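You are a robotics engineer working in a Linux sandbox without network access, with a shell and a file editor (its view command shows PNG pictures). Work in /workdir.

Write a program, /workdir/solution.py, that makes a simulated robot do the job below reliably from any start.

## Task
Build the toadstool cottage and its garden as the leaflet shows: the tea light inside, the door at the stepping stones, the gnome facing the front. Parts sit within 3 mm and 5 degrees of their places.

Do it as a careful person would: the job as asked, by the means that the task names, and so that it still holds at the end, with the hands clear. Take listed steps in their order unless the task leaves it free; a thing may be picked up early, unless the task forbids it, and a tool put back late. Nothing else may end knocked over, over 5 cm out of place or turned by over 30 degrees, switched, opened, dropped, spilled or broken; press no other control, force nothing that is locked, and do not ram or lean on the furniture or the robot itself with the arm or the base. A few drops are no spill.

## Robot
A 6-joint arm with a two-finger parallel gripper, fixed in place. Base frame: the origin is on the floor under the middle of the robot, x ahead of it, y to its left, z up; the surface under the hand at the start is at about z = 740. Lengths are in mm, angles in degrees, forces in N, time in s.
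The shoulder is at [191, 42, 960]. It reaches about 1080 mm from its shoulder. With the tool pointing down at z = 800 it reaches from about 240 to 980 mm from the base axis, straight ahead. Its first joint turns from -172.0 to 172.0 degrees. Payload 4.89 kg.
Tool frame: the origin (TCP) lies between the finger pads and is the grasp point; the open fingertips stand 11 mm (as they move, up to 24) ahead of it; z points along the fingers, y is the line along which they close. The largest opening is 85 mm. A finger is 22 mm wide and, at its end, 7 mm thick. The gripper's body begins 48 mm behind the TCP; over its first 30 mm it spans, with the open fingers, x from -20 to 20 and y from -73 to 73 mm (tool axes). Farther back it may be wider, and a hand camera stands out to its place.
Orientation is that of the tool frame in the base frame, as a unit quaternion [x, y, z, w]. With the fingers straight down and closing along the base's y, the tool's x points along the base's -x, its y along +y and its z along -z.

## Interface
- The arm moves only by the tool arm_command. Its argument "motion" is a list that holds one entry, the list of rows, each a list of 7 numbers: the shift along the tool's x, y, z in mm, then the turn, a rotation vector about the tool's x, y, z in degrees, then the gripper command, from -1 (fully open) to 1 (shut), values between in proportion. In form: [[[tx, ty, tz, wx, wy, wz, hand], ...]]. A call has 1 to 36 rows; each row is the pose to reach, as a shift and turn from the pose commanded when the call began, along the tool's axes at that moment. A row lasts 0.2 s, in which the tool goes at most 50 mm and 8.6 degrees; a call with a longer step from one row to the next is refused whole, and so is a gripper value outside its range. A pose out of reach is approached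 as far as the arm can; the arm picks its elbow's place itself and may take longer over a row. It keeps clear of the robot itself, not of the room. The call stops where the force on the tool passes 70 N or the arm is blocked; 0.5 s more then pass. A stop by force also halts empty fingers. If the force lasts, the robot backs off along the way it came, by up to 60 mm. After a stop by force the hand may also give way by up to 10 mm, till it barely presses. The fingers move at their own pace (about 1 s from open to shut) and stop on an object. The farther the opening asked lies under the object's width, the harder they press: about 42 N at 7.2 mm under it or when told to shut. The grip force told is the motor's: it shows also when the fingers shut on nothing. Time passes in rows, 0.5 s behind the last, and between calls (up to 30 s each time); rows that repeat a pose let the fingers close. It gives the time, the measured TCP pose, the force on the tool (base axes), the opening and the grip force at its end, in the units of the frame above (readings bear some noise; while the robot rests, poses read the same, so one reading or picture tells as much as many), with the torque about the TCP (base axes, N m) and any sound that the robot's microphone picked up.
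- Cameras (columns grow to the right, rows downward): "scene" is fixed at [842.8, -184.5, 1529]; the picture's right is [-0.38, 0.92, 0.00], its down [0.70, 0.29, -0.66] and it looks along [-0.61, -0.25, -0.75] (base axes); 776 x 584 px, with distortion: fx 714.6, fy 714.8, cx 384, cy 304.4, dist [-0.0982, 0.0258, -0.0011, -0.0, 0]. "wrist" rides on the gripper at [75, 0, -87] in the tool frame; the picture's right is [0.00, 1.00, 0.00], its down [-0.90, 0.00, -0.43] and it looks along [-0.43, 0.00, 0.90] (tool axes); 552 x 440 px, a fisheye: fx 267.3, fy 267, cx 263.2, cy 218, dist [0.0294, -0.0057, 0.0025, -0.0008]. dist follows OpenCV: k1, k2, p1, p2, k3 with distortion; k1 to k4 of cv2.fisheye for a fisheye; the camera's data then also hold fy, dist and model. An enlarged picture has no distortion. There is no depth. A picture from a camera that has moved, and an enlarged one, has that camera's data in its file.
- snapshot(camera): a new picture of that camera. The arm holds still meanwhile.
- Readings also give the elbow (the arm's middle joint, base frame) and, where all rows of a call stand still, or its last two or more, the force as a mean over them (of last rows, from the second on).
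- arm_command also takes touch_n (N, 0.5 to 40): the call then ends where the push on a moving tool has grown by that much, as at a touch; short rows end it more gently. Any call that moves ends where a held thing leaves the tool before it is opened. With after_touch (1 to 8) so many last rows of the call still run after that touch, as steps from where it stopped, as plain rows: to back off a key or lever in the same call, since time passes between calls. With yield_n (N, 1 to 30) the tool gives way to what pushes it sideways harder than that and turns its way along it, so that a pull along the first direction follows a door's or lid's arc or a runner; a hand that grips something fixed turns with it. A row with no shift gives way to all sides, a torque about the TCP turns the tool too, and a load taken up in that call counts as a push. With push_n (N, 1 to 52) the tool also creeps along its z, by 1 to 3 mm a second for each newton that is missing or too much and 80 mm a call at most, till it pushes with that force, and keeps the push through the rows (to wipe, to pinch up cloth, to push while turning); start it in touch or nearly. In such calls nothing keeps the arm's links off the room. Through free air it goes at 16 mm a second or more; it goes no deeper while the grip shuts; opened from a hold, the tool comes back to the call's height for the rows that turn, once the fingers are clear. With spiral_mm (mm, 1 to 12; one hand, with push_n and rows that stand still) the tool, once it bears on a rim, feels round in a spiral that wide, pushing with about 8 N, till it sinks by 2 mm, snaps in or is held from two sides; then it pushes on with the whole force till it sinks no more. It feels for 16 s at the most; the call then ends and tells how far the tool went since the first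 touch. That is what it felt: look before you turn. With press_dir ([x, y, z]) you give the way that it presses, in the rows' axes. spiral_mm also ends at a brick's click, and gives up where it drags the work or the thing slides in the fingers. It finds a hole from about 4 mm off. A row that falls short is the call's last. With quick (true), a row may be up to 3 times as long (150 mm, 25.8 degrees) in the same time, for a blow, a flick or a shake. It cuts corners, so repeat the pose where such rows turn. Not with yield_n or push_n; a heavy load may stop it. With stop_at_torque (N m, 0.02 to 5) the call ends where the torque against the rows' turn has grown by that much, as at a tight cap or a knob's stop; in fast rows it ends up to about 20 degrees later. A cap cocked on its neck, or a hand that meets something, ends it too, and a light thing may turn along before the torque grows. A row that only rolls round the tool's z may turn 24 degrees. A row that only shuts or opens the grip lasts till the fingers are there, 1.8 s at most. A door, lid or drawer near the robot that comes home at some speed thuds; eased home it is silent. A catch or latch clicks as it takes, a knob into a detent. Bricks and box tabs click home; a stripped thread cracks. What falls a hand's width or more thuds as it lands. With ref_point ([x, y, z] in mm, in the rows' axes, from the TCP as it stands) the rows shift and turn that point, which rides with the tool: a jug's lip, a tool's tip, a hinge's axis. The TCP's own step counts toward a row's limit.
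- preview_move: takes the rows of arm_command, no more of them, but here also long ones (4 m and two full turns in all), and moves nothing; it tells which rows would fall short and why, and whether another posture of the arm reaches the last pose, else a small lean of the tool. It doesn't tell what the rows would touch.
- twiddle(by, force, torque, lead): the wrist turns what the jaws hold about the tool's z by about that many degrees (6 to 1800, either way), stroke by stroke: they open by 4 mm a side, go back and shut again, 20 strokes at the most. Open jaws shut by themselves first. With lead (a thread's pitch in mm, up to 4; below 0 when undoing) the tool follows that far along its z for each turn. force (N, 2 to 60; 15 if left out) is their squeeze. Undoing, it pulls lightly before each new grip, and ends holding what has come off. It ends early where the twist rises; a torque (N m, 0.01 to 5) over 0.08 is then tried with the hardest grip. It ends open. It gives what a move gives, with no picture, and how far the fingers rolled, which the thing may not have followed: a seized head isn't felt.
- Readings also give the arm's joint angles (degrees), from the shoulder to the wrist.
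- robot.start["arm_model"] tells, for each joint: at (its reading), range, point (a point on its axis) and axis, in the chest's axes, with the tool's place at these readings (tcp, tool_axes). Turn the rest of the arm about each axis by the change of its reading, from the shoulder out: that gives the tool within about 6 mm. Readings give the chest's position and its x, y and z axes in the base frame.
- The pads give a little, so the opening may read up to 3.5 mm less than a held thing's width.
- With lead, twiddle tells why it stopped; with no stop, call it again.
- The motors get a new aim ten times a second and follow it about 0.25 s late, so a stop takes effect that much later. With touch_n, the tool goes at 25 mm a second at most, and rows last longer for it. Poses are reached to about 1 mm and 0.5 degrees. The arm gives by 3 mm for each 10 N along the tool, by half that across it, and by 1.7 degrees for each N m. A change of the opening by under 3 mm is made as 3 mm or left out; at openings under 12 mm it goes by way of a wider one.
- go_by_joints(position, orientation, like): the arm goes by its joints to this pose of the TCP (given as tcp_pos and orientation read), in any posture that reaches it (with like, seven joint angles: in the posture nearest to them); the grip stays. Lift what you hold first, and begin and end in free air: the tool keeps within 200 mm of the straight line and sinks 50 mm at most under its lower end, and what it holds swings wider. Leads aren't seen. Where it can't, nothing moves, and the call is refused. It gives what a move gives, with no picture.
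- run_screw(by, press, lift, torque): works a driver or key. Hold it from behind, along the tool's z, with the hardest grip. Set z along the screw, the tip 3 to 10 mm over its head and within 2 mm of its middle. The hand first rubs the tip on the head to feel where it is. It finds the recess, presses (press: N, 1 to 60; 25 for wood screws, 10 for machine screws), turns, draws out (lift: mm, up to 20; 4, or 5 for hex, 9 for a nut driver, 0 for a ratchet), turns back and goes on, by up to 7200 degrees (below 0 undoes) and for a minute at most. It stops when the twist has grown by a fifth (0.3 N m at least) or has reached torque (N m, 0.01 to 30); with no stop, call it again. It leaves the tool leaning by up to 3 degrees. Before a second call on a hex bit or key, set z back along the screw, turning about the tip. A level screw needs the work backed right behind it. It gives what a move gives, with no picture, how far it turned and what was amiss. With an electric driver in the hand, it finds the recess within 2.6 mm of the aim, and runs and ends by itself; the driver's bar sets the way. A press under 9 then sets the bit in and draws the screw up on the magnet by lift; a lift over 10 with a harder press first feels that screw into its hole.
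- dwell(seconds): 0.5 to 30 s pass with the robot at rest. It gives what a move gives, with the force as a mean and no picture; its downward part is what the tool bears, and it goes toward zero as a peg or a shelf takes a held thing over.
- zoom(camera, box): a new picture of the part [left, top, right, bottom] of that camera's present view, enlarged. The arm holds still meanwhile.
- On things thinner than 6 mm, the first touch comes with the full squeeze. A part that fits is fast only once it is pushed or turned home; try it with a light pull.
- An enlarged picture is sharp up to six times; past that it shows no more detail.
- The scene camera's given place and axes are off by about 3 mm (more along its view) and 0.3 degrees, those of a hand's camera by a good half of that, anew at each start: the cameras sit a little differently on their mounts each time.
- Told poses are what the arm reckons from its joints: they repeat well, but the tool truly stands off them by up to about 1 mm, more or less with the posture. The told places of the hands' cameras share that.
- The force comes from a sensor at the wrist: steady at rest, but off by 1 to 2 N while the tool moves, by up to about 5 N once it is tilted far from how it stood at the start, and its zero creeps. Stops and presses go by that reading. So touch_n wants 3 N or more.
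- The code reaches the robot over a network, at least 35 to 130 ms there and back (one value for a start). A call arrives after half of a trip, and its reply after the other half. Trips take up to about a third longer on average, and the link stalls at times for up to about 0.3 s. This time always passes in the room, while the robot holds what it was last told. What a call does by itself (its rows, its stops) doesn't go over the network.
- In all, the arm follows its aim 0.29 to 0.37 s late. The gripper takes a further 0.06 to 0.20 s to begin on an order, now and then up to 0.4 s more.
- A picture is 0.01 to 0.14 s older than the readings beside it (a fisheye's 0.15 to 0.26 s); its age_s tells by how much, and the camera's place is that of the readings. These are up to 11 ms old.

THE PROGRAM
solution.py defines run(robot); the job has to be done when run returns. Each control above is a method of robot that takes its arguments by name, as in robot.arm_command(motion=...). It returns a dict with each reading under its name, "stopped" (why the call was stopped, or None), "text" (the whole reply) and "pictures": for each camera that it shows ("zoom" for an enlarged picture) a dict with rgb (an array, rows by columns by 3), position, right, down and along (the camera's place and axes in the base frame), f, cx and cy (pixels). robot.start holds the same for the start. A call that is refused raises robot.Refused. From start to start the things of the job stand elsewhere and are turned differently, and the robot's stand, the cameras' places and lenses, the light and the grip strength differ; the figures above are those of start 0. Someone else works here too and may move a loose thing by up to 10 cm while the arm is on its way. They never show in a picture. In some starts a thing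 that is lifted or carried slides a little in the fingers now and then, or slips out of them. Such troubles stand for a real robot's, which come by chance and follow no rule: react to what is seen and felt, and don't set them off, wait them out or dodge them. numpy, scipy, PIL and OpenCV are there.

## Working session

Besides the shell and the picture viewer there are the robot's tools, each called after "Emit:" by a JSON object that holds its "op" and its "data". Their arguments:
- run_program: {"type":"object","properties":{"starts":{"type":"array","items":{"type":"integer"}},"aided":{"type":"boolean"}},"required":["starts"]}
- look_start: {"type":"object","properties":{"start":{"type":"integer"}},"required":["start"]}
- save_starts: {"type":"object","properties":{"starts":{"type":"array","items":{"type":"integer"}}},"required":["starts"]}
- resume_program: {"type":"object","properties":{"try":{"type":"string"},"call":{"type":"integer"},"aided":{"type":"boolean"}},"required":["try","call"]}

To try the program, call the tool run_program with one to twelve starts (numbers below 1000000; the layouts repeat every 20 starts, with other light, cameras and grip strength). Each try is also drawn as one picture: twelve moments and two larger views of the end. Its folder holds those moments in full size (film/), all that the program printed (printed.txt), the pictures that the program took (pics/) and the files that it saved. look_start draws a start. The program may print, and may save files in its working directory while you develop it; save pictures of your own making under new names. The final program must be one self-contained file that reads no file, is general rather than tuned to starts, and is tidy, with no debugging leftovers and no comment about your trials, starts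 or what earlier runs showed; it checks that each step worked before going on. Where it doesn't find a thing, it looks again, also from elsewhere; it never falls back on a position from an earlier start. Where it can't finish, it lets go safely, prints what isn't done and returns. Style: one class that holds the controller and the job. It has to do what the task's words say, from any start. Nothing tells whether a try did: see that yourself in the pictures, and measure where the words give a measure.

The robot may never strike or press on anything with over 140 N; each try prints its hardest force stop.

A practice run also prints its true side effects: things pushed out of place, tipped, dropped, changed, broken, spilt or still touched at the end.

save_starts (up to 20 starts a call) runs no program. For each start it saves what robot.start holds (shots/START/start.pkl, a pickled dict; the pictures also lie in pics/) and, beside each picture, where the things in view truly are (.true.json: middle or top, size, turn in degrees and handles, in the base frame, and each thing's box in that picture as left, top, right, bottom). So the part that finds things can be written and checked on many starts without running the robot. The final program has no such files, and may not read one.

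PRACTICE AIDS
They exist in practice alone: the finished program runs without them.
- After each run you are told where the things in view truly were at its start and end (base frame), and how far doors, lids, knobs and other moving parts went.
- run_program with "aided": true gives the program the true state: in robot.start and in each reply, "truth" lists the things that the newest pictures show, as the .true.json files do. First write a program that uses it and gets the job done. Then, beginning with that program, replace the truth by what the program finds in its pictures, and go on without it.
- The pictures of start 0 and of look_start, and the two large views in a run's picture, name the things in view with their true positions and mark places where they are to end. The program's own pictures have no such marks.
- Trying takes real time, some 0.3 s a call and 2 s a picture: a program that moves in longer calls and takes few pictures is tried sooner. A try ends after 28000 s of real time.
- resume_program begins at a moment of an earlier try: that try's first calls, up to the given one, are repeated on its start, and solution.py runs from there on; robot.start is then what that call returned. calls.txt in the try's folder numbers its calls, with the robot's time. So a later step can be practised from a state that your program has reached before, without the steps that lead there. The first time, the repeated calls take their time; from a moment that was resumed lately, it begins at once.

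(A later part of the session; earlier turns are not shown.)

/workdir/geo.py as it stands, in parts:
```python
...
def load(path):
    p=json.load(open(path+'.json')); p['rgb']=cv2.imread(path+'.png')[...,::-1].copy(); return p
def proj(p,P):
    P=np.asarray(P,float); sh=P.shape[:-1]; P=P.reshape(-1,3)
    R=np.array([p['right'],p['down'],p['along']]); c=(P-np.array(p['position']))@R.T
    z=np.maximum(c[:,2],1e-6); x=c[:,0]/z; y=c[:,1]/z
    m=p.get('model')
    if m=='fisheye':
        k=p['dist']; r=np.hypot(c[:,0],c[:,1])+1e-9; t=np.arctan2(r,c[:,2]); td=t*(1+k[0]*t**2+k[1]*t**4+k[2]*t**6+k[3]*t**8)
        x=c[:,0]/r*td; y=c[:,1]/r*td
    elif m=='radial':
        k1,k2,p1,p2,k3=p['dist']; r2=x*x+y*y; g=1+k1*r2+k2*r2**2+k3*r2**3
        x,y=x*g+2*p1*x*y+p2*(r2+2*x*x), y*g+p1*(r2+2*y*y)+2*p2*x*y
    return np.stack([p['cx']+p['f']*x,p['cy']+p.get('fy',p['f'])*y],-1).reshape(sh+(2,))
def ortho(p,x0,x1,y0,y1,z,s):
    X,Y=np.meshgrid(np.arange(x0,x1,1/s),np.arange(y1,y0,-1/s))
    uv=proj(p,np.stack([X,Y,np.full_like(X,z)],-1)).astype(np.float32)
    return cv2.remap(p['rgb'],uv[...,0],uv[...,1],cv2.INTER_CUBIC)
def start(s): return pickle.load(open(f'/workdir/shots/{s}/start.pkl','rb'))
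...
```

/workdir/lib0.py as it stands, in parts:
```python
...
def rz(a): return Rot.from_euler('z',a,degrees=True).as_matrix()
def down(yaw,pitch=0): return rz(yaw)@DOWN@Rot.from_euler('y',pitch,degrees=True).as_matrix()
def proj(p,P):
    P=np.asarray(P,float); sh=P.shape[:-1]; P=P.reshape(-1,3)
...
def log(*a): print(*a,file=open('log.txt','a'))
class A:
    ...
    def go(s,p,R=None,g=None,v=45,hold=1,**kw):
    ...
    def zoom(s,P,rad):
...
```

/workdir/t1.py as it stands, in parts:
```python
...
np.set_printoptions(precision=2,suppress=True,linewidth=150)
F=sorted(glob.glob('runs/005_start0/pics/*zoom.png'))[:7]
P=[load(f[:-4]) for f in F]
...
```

View /workdir/pics/a.png

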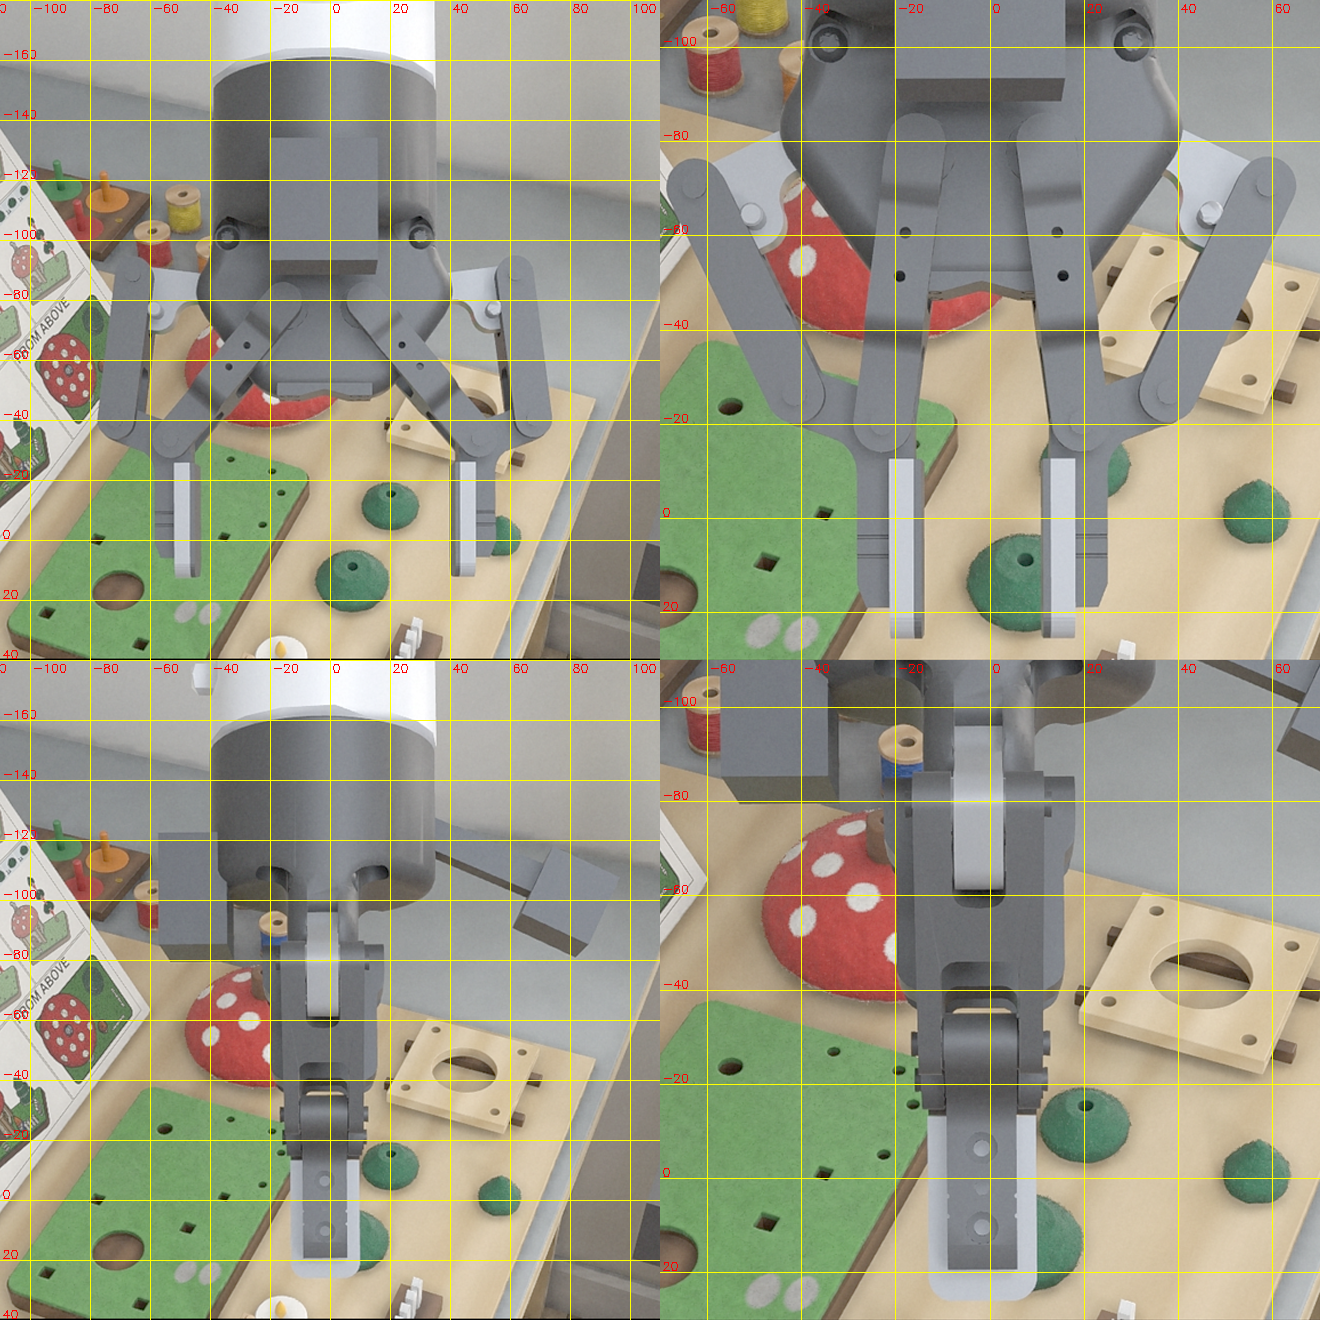

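```bash
cd /workdir
python3 - <<'E'
from geo import *
import glob
from scipy.spatial.transform import Rotation as Rot
def fix(p):
    R=np.array([p['right'],p['down'],p['along']]); t=np.array([-0.37,-1.88,2.85])+(766-761.65)*np.array([0,.4306,-.9026])
    q=dict(p,position=np.array(p['position'])+t@R); q['right'],q['down'],q['along']=Rot.from_rotvec([.35,-.15,-.19],degrees=True).as_matrix()@R; return q
P=[fix(load(f[:-4])) for f in sorted(glob.glob('runs/005_start0/pics/*zoom.png'))]
def grid(im,x0,x1,y0,y1,s,st=10):
    im=(255*(im/255.)**.7).astype(np.uint8)[...,::-1].copy()
    for v in range(x0//st*st,x1,st):
        x=int((v-x0)*s); im[::3,x:x+1]=(0,255,255); cv2.putText(im,str(v),(x+2,12),0,.35,(0,0,255))
    for v in range(y0//st*st,y1,st):
        y=int((y1-v)*s); im[y:y+1,::3]=(0,255,255); cv2.putText(im,str(v),(2,y-2),0,.35,(0,0,255))
    return im
out=[]
for i,b,z in ((7,(470,570,-470,-390),760),(11,(470,570,-390,-310),760),(10,(340,440,-390,-310),760),(9,(390,490,-410,-330),760)):
    out.append(grid(ortho(P[i],*b,z,7),*b,7))
cv2.imwrite('pics/a.png',np.vstack([np.hstack(out[:2]),np.hstack(out[2:])]))
E
```

```text
(no output)
```

View /workdir/pics/a.png

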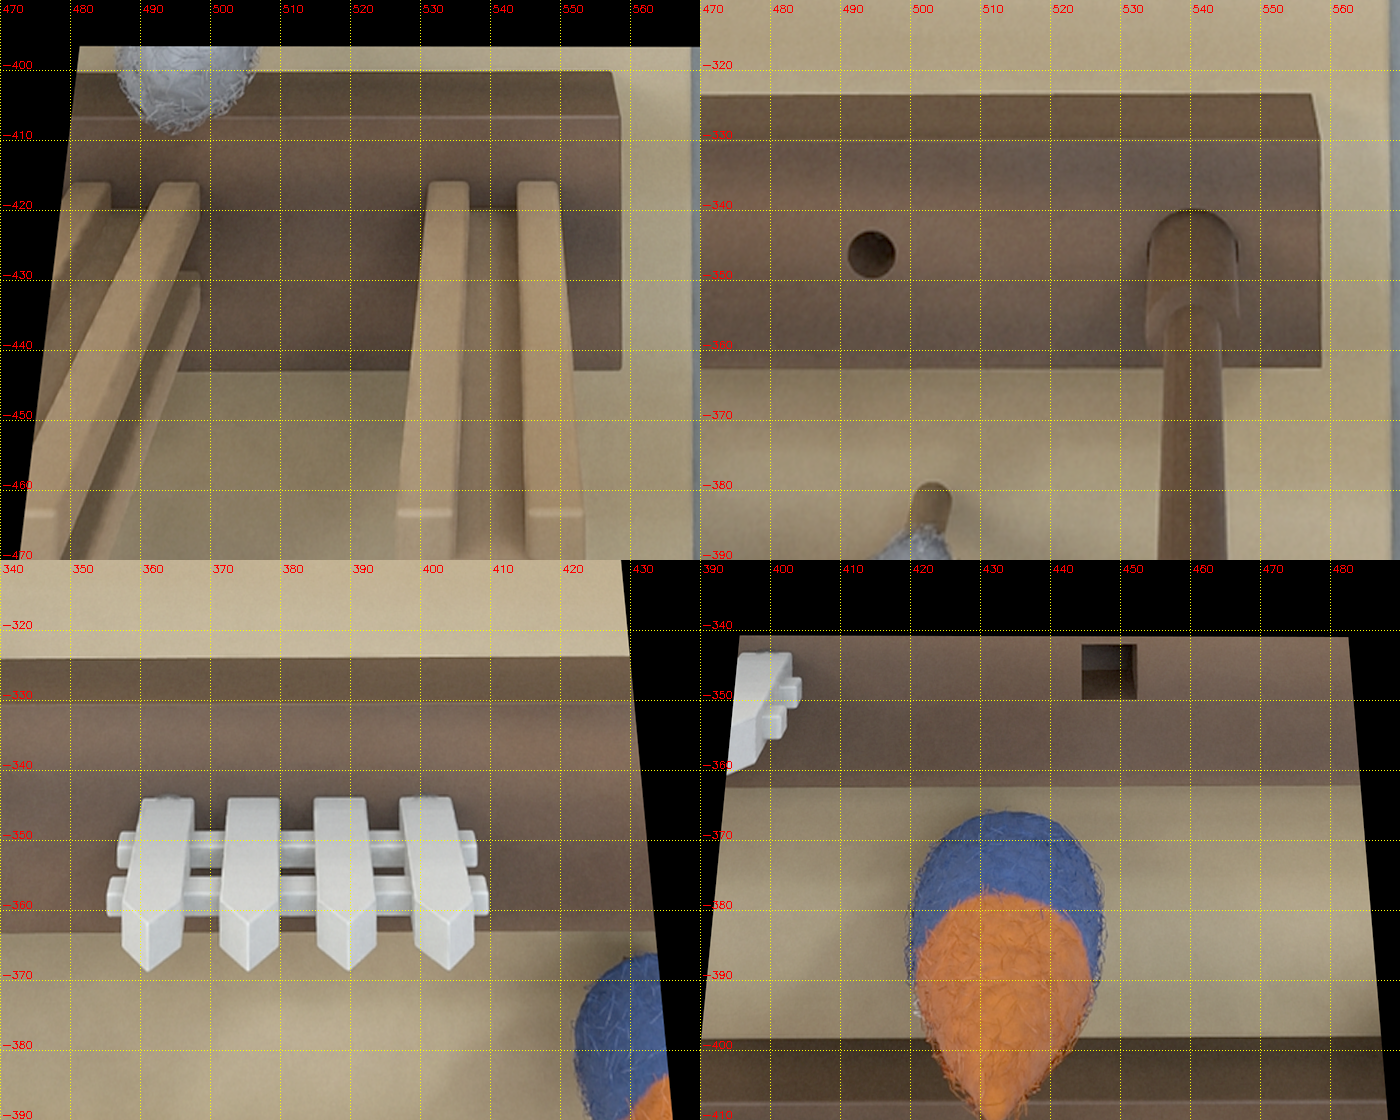

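```bash
cd /workdir; cat lib0.py > solution.py; cat >> solution.py <<'E'
def gr(w): return 1-2*w/85.
def tip(w): return np.interp(w,[0,20,40,60,85],[23.8,23.9,22.3,19,10.8])
def run(robot):
    a=A(robot); sc=robot.start['pictures']['scene']
    def szoom(P,rad,name):
        u=proj(sc,P); h=rad*sc['f']/np.linalg.norm(sc['position']-P)
        box=[int(v) for v in np.clip([u[0]-h*1.33,u[1]-h,u[0]+h*1.33,u[1]+h],0,[776,584,776,584])]
        p=robot.zoom(camera='scene',box=box)['pictures']['zoom']
        np.savez(name,tcp=a.last['tcp_pos'],q=a.last['orientation'],**p)
    al=sc['along'];S=sc['position']+al*450
    z=sc['down']
    RS=Rot.from_matrix(np.array([np.cross(sc['right'],z),sc['right'],z]).T).as_matrix()
    parts=[('post',589.3,-524.3,812,0,18,20,60),('tea',364,-517,752,0,37,10,35),('door',545,-612,798,0,6,30,50),('frame',94,-529,752,0,24,10,75),
      ('roof',121,-644,804,0,22,55,90),('puff',567,-570,769,-90,17,20,30),('trunk',589.3,-446,812,0,8,40,55),('large',289,-513,749,-90,54,10,35),
      ('mid',189,-437,749,0,44,10,30),('top',261,-444,749,0,32,10,30),('fence',431.5,-446.5,772,0,5,20,35),('gnome',498,-446.3,766,0,25,10,40)]
    for name,x,y,zt,yaw,w,cz,rad in parts:
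        R=down(yaw); P=np.array([x,y,zt+tip(w)])
        a.go([x,y,960],R,gr(w+14),hold=2); a.go(P+[0,0,30]); a.go(P,v=10,hold=2)
        r=a.go(P,g=1,hold=4); log('GRIP',name,r['width'],r['gripper_force'],r['ft_force'],r['text'])
        a.go(P+[0,0,25],v=5); a.go([x,y,960]); r=robot.dwell(seconds=.5); log('W',name,r['ft_force'],r['width'])
        p=a.zoom(a.p-[0,0,cz+10],max(rad,40)); np.savez(name+'_w',tcp=a.last['tcp_pos'],q=a.last['orientation'],**p)
        a.go([500,-400,1080],down(-60))
        a.go(S,RS@rz(90),hold=3); szoom(S+z*(cz+10),rad,name+'_a')
        a.go(S,RS,hold=3); szoom(S+z*(cz+10),rad,name+'_b')
        if name in('roof','top','large','post','tea','gnome'):
            R2=RS@Rot.from_euler('y',-50,degrees=True).as_matrix()
            if R2[:,2]@al>0: R2=RS@Rot.from_euler('y',50,degrees=True).as_matrix()
            a.go(S,R2,hold=3); szoom(S+R2[:,2]*(cz+10),rad,name+'_c'); a.go(S,RS)
        a.go([500,-400,1080],down(-60)); a.go([x,y,960],R); a.go(P+[0,0,20],hold=3)
        r=a.go(P,v=1,touch_n=6); log('PUT',name,np.array(r['tcp_pos'])-P,r['stopped'])
        if r['stopped']: a.p=np.array([x,y,r['tcp_pos'][2]])
        a.go(a.p,g=gr(w+14),hold=3); a.go([x,y,960])
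E
```

```text
(no output)
```

Emit:
{"op": "run_program", "data": {"starts": [1]}}

```text
start 1: the program ran to its end; ended at 504 s after 246 calls; force stops 0; side effects: none; picture: runs/007_start1/film.png
truly, at the start (base frame, mm): grooved corner post middle [589.0, -524.0, 794.0], turned -180.0 degrees; grooved corner post middle [539.0, -524.0, 794.0], turned -180.0 degrees; grooved corner post middle [489.0, -524.0, 794.0], turned -180.0 degrees; grooved corner post middle [439.0, -525.0, 794.0], turned -180.0 degrees; battery tea light middle [364.0, -517.0, 764.0], turned -180.0 degrees; cream window wall middle [545.0, -650.0, 782.0], turned -180.0 degrees; cream window wall middle [545.0, -688.0, 782.0], turned -180.0 degrees; cream window wall middle [545.0, -726.0, 782.0], turned -180.0 degrees; brown door wall middle [545.0, -612.0, 782.0], turned -180.0 degrees; square ceiling frame middle [94.0, -491.0, 761.0], turned -180.0 degrees; red toadstool roof middle [121.0, -644.0, 784.0], turned -1.0 degrees; grey smoke puff middle [567.0, -570.0, 767.0], turned -132.0 degrees; fir trunk middle [589.0, -446.0, 791.0], turned -180.0 degrees; large fir tier middle [289.0, -513.0, 758.0], turned -180.0 degrees; middle fir tier middle [189.0, -437.0, 757.0], turned -142.0 degrees; top fir tier middle [261.0, -444.0, 761.0], turned 23.0 degrees
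truly, at the end (base frame, mm): grooved corner post middle [646.0, -589.0, 749.0], turned -90.0 degrees; grooved corner post middle [539.0, -524.0, 794.0], turned 179.0 degrees; grooved corner post middle [489.0, -524.0, 794.0], turned -180.0 degrees; grooved corner post middle [439.0, -525.0, 794.0], turned -180.0 degrees; battery tea light middle [364.0, -517.0, 764.0], turned -180.0 degrees; cream window wall middle [545.0, -650.0, 782.0], turned -180.0 degrees; cream window wall middle [545.0, -688.0, 782.0], turned -180.0 degrees; cream window wall middle [545.0, -726.0, 782.0], turned -180.0 degrees; brown door wall middle [545.0, -612.0, 782.0], turned -180.0 degrees; square ceiling frame middle [94.0, -491.0, 761.0], turned -180.0 degrees; red toadstool roof middle [121.0, -644.0, 784.0], turned -1.0 degrees; grey smoke puff middle [567.0, -570.0, 767.0], turned -132.0 degrees; fir trunk middle [589.0, -446.0, 791.0], turned -180.0 degrees; large fir tier middle [289.0, -513.0, 758.0], turned -180.0 degrees; middle fir tier middle [189.0, -437.0, 757.0], turned -142.0 degrees; top fir tier middle [261.0, -444.0, 761.0], turned 23.0 degrees
```

```bash
cd /workdir; cd runs/007_start1; grep -e GRIP -e PUT -e '^W' log.txt | cut -c1-110; grep -i -e sound -e heard log.txt | head; grep -B3 -A3 'PUT post' log.txt | cut -c1-200; cd ../..; cat > side.py <<'E'
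import cv2,numpy as np,glob,sys
from geo import *
from scipy.spatial.transform import Rotation as Rot
def side(f,cz,rad,N=500,st=5):
    p=dict(np.load(f)); R=Rot.from_quat(p['q']).as_matrix(); c=p['tcp']; z=R[:,2]
    v=c+z*cz-p['position']; h=np.cross(z,v); h/=np.linalg.norm(h)
    if h@p['right']<0: h=-h
    if f.endswith('c.npz'): return cv2.resize((255*(p['rgb'][:,96:680]/255.)**.7).astype(np.uint8)[...,::-1],(N,N))
    s=N/2/rad; g=(np.arange(N)-N/2)/s
    X,Y=np.meshgrid(g,g+cz)
    uv=proj(p,c+X[...,None]*h+Y[...,None]*z).astype(np.float32)
    im=cv2.remap(p['rgb'],uv[...,0],uv[...,1],cv2.INTER_CUBIC); im=(255*(im/255.)**.7).astype(np.uint8)[...,::-1].copy()
    for v in range(-200,200,10):
        x=int(v*s+N/2); y=int((v-cz)*s+N/2)
        if 0<=x<N: im[::4,x]=(0,255,255); cv2.putText(im,str(v),(x+2,12),0,.35,(0,0,255))
        if 0<=y<N: im[y,::4]=(0,255,255); cv2.putText(im,str(v),(2,y-2),0,.35,(0,0,255))
    return im
if __name__=='__main__':
    D='runs/007_start1/'
    for k,L in enumerate(([('post_a',40,50),('post_b',70,20),('post_c',0,0),('tea_a',15,25),('door_a',45,40),('door_b',45,40),('roof_a',45,75),('roof_c',0,0),('frame_a',20,65)],
      [('puff_a',28,25),('puff_b',28,25),('trunk_a',45,50),('large_a',15,30),('mid_a',15,28),('top_a',12,22),('fence_b',35,28),('gnome_a',20,32),('gnome_b',20,32),('top_c',0,0),('gnome_c',0,0),('fence_a',35,25)])):
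        I=[side(D+n+'.npz',cz,r) for n,cz,r in L]
        cv2.imwrite(f'pics/s{k}.png',np.vstack([np.hstack(I[i:i+3]) for i in range(0,len(I),3)]))
E
python3 side.py
```

```text
GRIP post 18.0 43.7 [0.5, 0.1, 0.6] time_s: 8.0
W post [0.4, 0.0, -0.8] 18.0
PUT post [-25.8  -12.8   12.21] None
GRIP tea 0.0 34.1 [0.2, 0.6, -0.2] time_s: 51.2
W tea [1.0, -0.4, -0.5] 0.0
PUT tea [-31.2  -15.    30.96] None
GRIP door 0.0 35.0 [0.2, 0.6, 0.2] time_s: 95.8
W door [1.0, 0.4, -0.7] 0.0
PUT door [-27.1  -12.9   19.17] None
GRIP frame 0.0 35.0 [0.4, 0.1, 0.0] time_s: 135.5
W frame [0.7, -0.2, -0.3] 0.0
PUT frame [-29.9  -14.6   53.62] None
GRIP roof 0.0 35.4 [1.1, 0.9, 0.4] time_s: 174.7
W roof [0.6, 0.2, -0.5] 0.0
PUT roof [-25.1  -12.6   56.06] None
GRIP puff 0.0 36.0 [0.6, 0.1, 0.7] time_s: 221.0
W puff [0.9, 0.2, -0.4] 0.0
PUT puff [-29.9   -14.6    16.215] None
GRIP trunk 0.0 35.5 [0.6, 1.0, 0.1] time_s: 259.9
W trunk [1.0, -0.1, -0.1] 0.0
PUT trunk [-26.5  -12.9    8.56] None
GRIP large 0.0 32.3 [0.7, -0.7, -0.2] time_s: 299.8
W large [0.9, 0.7, -0.4] 0.0
PUT large [-30.7  -15.1   36.61] None
GRIP mid 0.0 33.8 [0.6, 0.7, 1.0] time_s: 345.5
W mid [0.8, 0.3, -0.3] 0.0
PUT mid [-31.   -15.3   42.36] None
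GRIP top 0.0 34.3 [0.8, 0.8, -0.1] time_s: 384.8
W top [0.3, 0.0, -1.1] 0.0
PUT top [-30.6  -15.3   36.46] None
GRIP fence 0.0 34.9 [-0.1, 0.4, -0.1] time_s: 428.9
W fence [0.3, 0.1, -1.2] 0.0
PUT fence [-29.3   -14.4    22.175] None
GRIP gnome 0.0 35.3 [1.0, 0.7, 0.6] time_s: 467.1
W gnome [1.0, 0.2, -0.8] 0.0
PUT gnome [-30.3 -14.7  16.6] None
go [ 589.3 -524.3  960. ] err [-16.1  -7.6  10.9] [-2.18  4.59  0.23] None 32.5 [-54.8, 36.4, 0.0, 66.7, 102.3, 95.0, -55.0] [0.6, 0.4, 0.0] 18.0 []
go [ 589.3 -524.3  855.9] err [-24.7  -11.9   12.01] [-2.18  4.59  0.23] None 34.4 [-55.5, 40.9, 0.0, 75.0, 115.1, 95.0, -55.6] [0.4, 0.1, -0.1] 18.0 []
go [ 589.3 -524.3  835.9] err [-25.8  -12.8   12.21] [-2.18  4.59  0.23] None 39.3 [-55.7, 42.1, 0.0, 76.0, 117.4, 95.0, -55.8] [0.5, 0.6, 0.7] 18.0 []
PUT post [-25.8  -12.8   12.21] None
go [ 589.3 -524.3  835.9] err [-25.8  -12.8   12.21] [-2.18  4.59  0.23] None 41.3 [-55.7, 42.1, 0.0, 76.0, 117.4, 95.0, -55.8] [0.8, 0.9, 0.0] 32.0 []
go [ 589.3 -524.3  960. ] err [-16.8  -7.5  11.3] [-2.18  4.59  0.23] None 42.8 [-54.8, 36.3, 0.0, 66.8, 102.3, 95.0, -54.9] [0.7, 0.2, -0.3] 32.0 []
go [ 364. -517.  960.] err [-15.7  -7.3  29.9] [-2.18  4.59  0.23] None 45.2 [-72.0, 16.1, 0.0, 94.6, 111.4, 95.0, -72.2] [1.0, 0.2, 0.1] 51.2 []
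```

View /workdir/pics/s0.png

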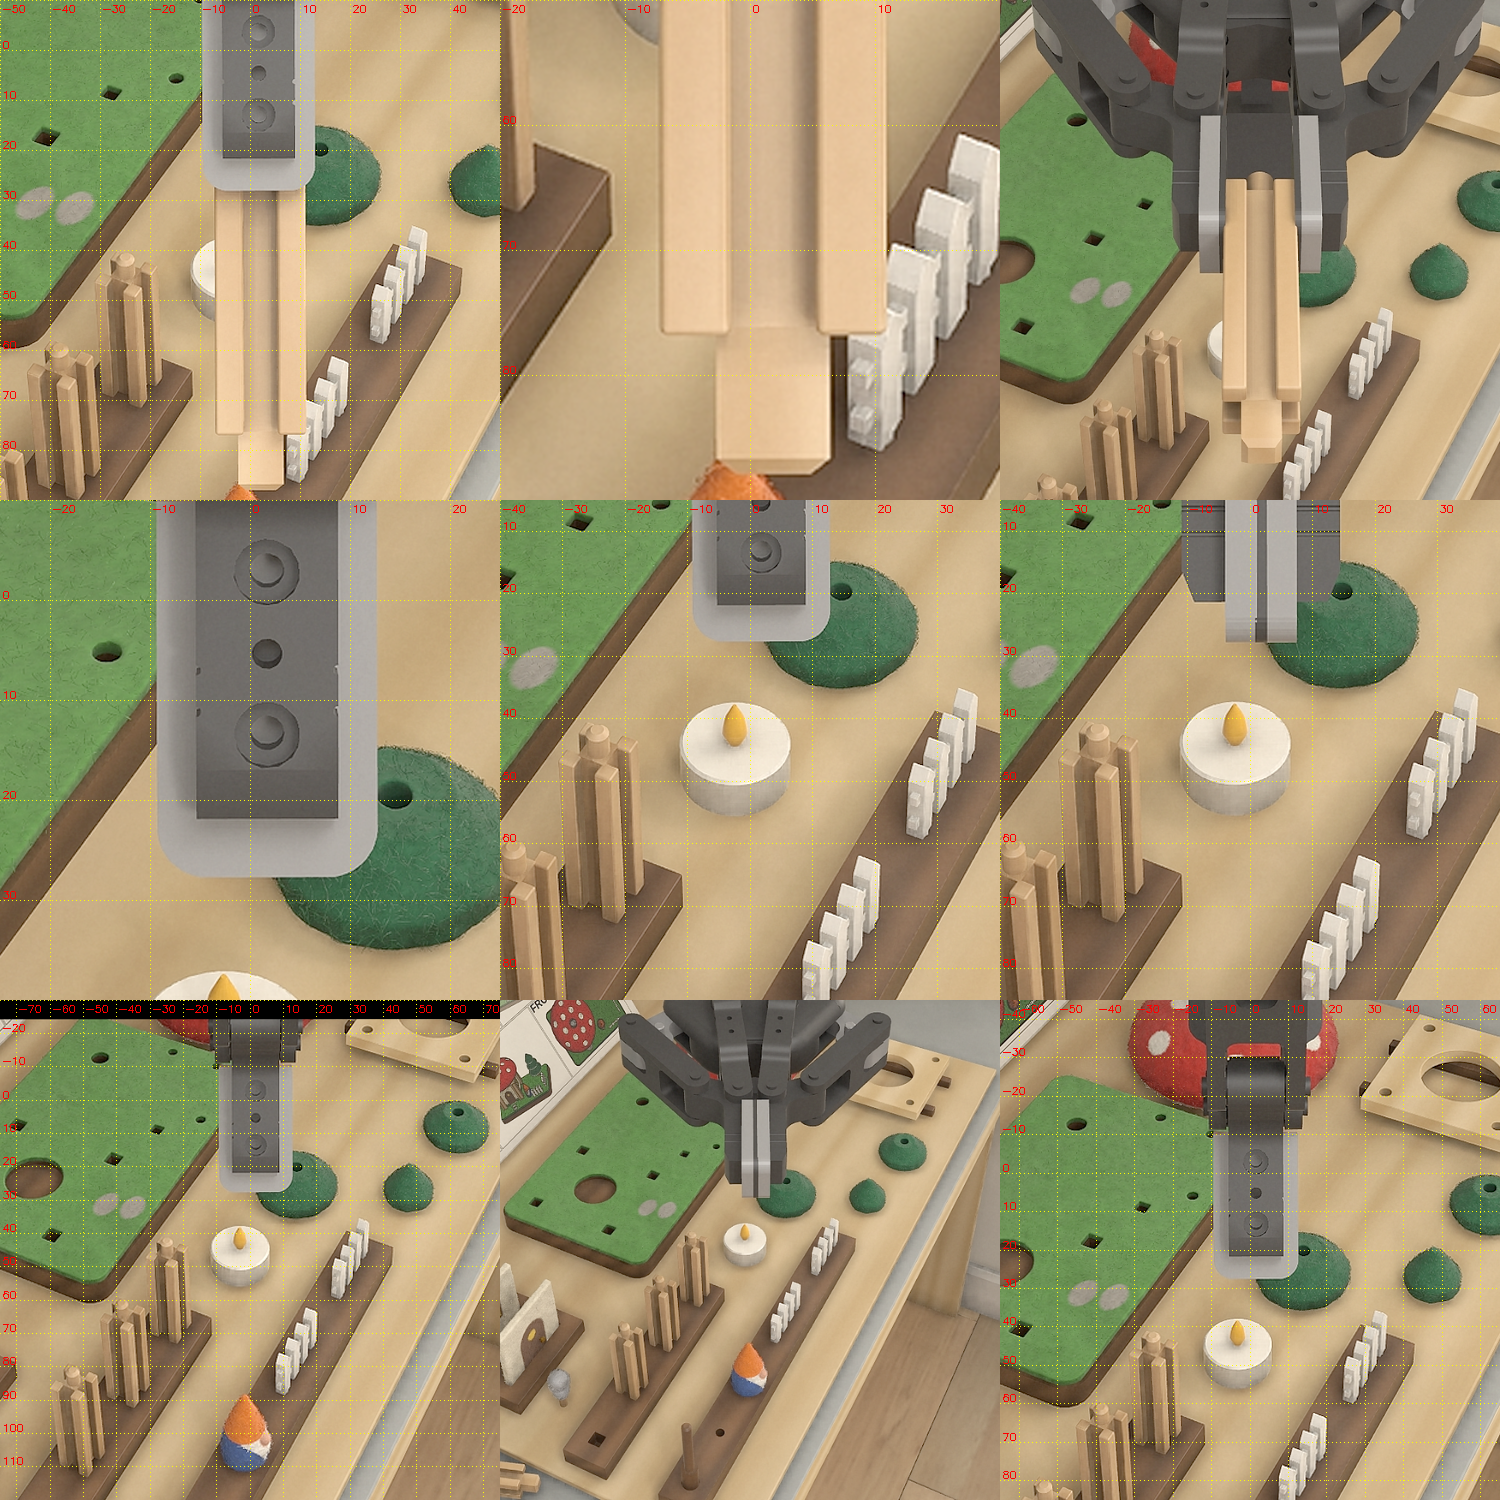

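View /workdir/pics/s1.png

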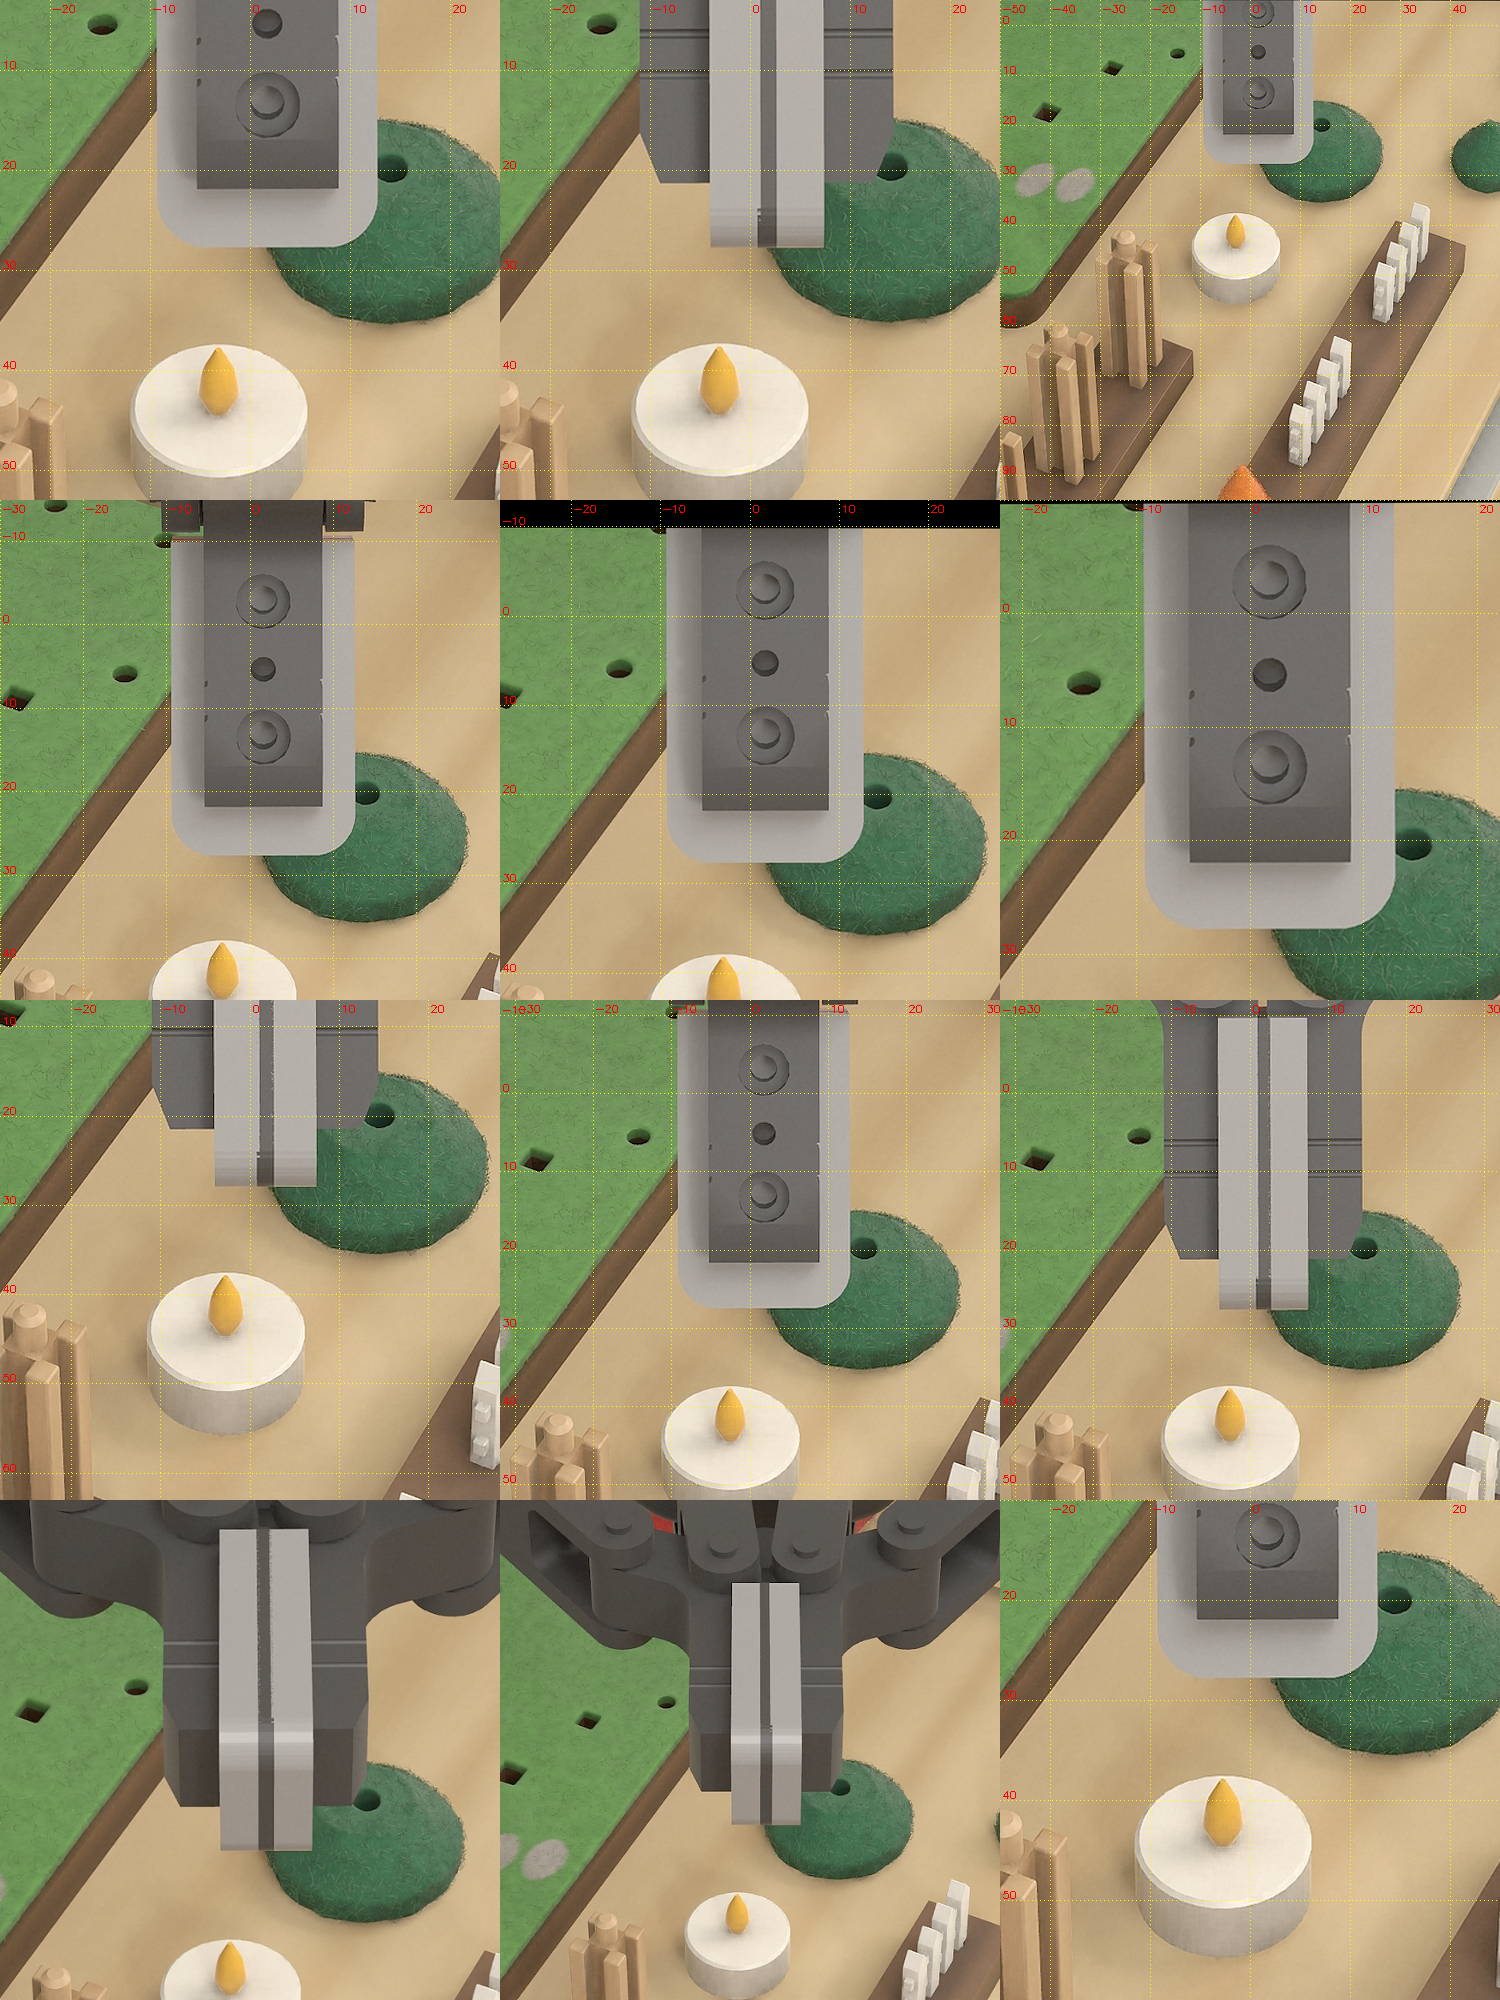

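```bash
cd /workdir; python3 - <<'E'
for f in ('lib0.py','solution.py'):
    s=open(f).read()
    s=s.replace("        return r\n    def zoom","        if np.linalg.norm(np.array(r['tcp_pos'])-p)>3 or Rot.from_matrix(Rm@R.T).magnitude()>.025: s.p,s.R=np.array(r['tcp_pos']),Rm\n        return r\n    def zoom")
    s=s.replace("('post',589.3,-524.3,812,0,18,20,60),","").replace("'y',-50","'y',-35").replace("'y',50","'y',35")
    s=s.replace("a.go([500,-400,1080],down(-60)); a.go([x,y,960],R); a.go(P+[0,0,20],hold=3)","a.go([500,-400,1080],down(-60),hold=2); a.go([x,y,960],R,hold=2); a.p=np.array(a.last['tcp_pos']); a.go(P+[0,0,20],R,hold=3); a.p=np.array(a.last['tcp_pos']); a.go(P+[0,0,18],R,hold=3)")
    open(f,'w').write(s)
E
```

```text
(no output)
```

Emit:
{"op": "run_program", "data": {"starts": [1]}}

```text
start 1: the program ran to its end; ended at 469 s after 235 calls; force stops 0; side effects: none; picture: runs/008_start1/film.png
truly, at the start (base frame, mm): grooved corner post middle [589.0, -524.0, 794.0], turned -180.0 degrees; grooved corner post middle [539.0, -524.0, 794.0], turned -180.0 degrees; grooved corner post middle [489.0, -524.0, 794.0], turned -180.0 degrees; grooved corner post middle [439.0, -525.0, 794.0], turned -180.0 degrees; battery tea light middle [364.0, -517.0, 764.0], turned -180.0 degrees; cream window wall middle [545.0, -650.0, 782.0], turned -180.0 degrees; cream window wall middle [545.0, -688.0, 782.0], turned -180.0 degrees; cream window wall middle [545.0, -726.0, 782.0], turned -180.0 degrees; brown door wall middle [545.0, -612.0, 782.0], turned -180.0 degrees; square ceiling frame middle [94.0, -491.0, 761.0], turned -180.0 degrees; red toadstool roof middle [121.0, -644.0, 784.0], turned -1.0 degrees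; grey smoke puff middle [567.0, -570.0, 767.0], turned -132.0 degrees; fir trunk middle [589.0, -446.0, 791.0], turned -180.0 degrees; large fir tier middle [289.0, -513.0, 758.0], turned -180.0 degrees; middle fir tier middle [189.0, -437.0, 757.0], turned -142.0 degrees; top fir tier middle [261.0, -444.0, 761.0], turned 23.0 degrees
truly, at the end (base frame, mm): grooved corner post middle [589.0, -524.0, 794.0], turned -180.0 degrees; grooved corner post middle [539.0, -524.0, 794.0], turned -180.0 degrees; grooved corner post middle [489.0, -524.0, 794.0], turned -180.0 degrees; grooved corner post middle [439.0, -525.0, 794.0], turned -180.0 degrees; battery tea light middle [364.0, -517.0, 764.0], turned -180.0 degrees; cream window wall middle [545.0, -650.0, 782.0], turned -180.0 degrees; cream window wall middle [545.0, -688.0, 782.0], turned -180.0 degrees; cream window wall middle [545.0, -726.0, 782.0], turned -180.0 degrees; brown door wall middle [545.0, -612.0, 782.0], turned 180.0 degrees; square ceiling frame middle [94.0, -490.0, 761.0], turned -180.0 degrees; red toadstool roof middle [120.0, -644.0, 784.0], turned -1.0 degrees; grey smoke puff middle [567.0, -571.0, 767.0], turned -133.0 degrees; fir trunk middle [589.0, -446.0, 791.0], turned -180.0 degrees; large fir tier middle [289.0, -513.0, 758.0], turned -180.0 degrees; middle fir tier middle [189.0, -437.0, 757.0], turned -142.0 degrees; top fir tier middle [261.0, -444.0, 761.0], turned 22.0 degrees
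```

```bash
cd /workdir; grep -e GRIP -e PUT -e '^W' runs/008_start1/log.txt | cut -c1-70 | paste - - -; python3 - <<'E'
from side import *
D='runs/008_start1/'
for k,L in enumerate(([('tea_a',15,25),('door_a',45,40),('door_b',45,40),('roof_a',45,75),('roof_c',0,0),('frame_a',20,65),('trunk_a',45,50),('trunk_a',75,15),('top_c',0,0)],
      [('puff_a',28,25),('puff_b',28,25),('large_a',15,30),('mid_a',15,28),('top_a',12,22),('fence_b',35,28),('gnome_a',20,32),('gnome_b',20,32),('gnome_c',0,0)])):
    I=[side(D+n+'.npz',cz,r) for n,cz,r in L]
    cv2.imwrite(f'pics/s{k}.png',np.vstack([np.hstack(I[i:i+3]) for i in range(0,len(I),3)]))
I=[cv2.resize(np.load(D+n+'_w.npz')['rgb'][...,::-1],(380,380),interpolation=cv2.INTER_AREA) for n in 'tea door frame roof puff trunk large mid top fence gnome'.split()]+[cv2.resize(np.load('runs/007_start1/post_w.npz')['rgb'][...,::-1],(380,380))]
cv2.imwrite('pics/s2.png',np.vstack([np.hstack(I[i:i+4]) for i in range(0,len(I),4)]))
E
```

```text
GRIP tea 36.0 43.7 [0.7, -0.1, 0.1] time_s: 7.6	W tea [0.7, 0.3, 0.0] 36.0	PUT tea [ 0.   -0.1  -0.14] None
GRIP door 6.0 42.5 [0.7, 0.1, 0.4] time_s: 52.1	W door [0.9, 0.6, -0.2] 6.0	PUT door [ 0.4  -0.6   0.07] None
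GRIP frame 22.8 43.4 [1.0, 0.9, 0.8] time_s: 93.2	W frame [0.4, -0.8, -1.0] 22.8	PUT frame [-0.1   0.    0.42] None
GRIP roof 21.9 44.0 [0.4, 0.3, 0.1] time_s: 133.9	W roof [1.2, 0.3, -1.0] 21.9	PUT roof [-0.6   0.5   0.26] None
GRIP puff 16.8 43.5 [0.4, 0.2, 0.1] time_s: 180.6	W puff [1.0, 0.0, -1.0] 16.8	PUT puff [-0.1   -0.2    0.115] None
GRIP trunk 6.8 43.0 [0.9, -0.1, 0.1] time_s: 220.8	W trunk [0.8, 0.5, -0.1] 6.8	PUT trunk [ 0.4   0.1  -0.24] None
GRIP large 54.1 42.5 [0.7, -0.5, 0.4] time_s: 262.1	W large [0.3, 0.4, -1.0] 54.1	PUT large [-0.1   0.1   0.41] None
GRIP mid 43.5 42.4 [1.2, 0.2, 1.0] time_s: 307.8	W mid [0.2, -0.1, -0.4] 43.5	PUT mid [-0.5  -0.5   0.36] None
GRIP top 31.6 44.2 [0.5, -0.4, 0.3] time_s: 347.8	W top [0.4, 0.7, -0.4] 31.6	PUT top [ 0.4   0.1  -0.04] None
GRIP fence 6.0 42.2 [-0.7, -0.5, 0.4] time_s: 392.3	W fence [-0.5, -0.3, -0.5] 6.0	PUT fence [-0.1   -0.1   -0.325] None
GRIP gnome 12.1 43.9 [0.4, -0.4, 0.2] time_s: 431.9	W gnome [0.4, 0.0, -0.4] 12.1	PUT gnome [0.2 0.3 0.5] None
```

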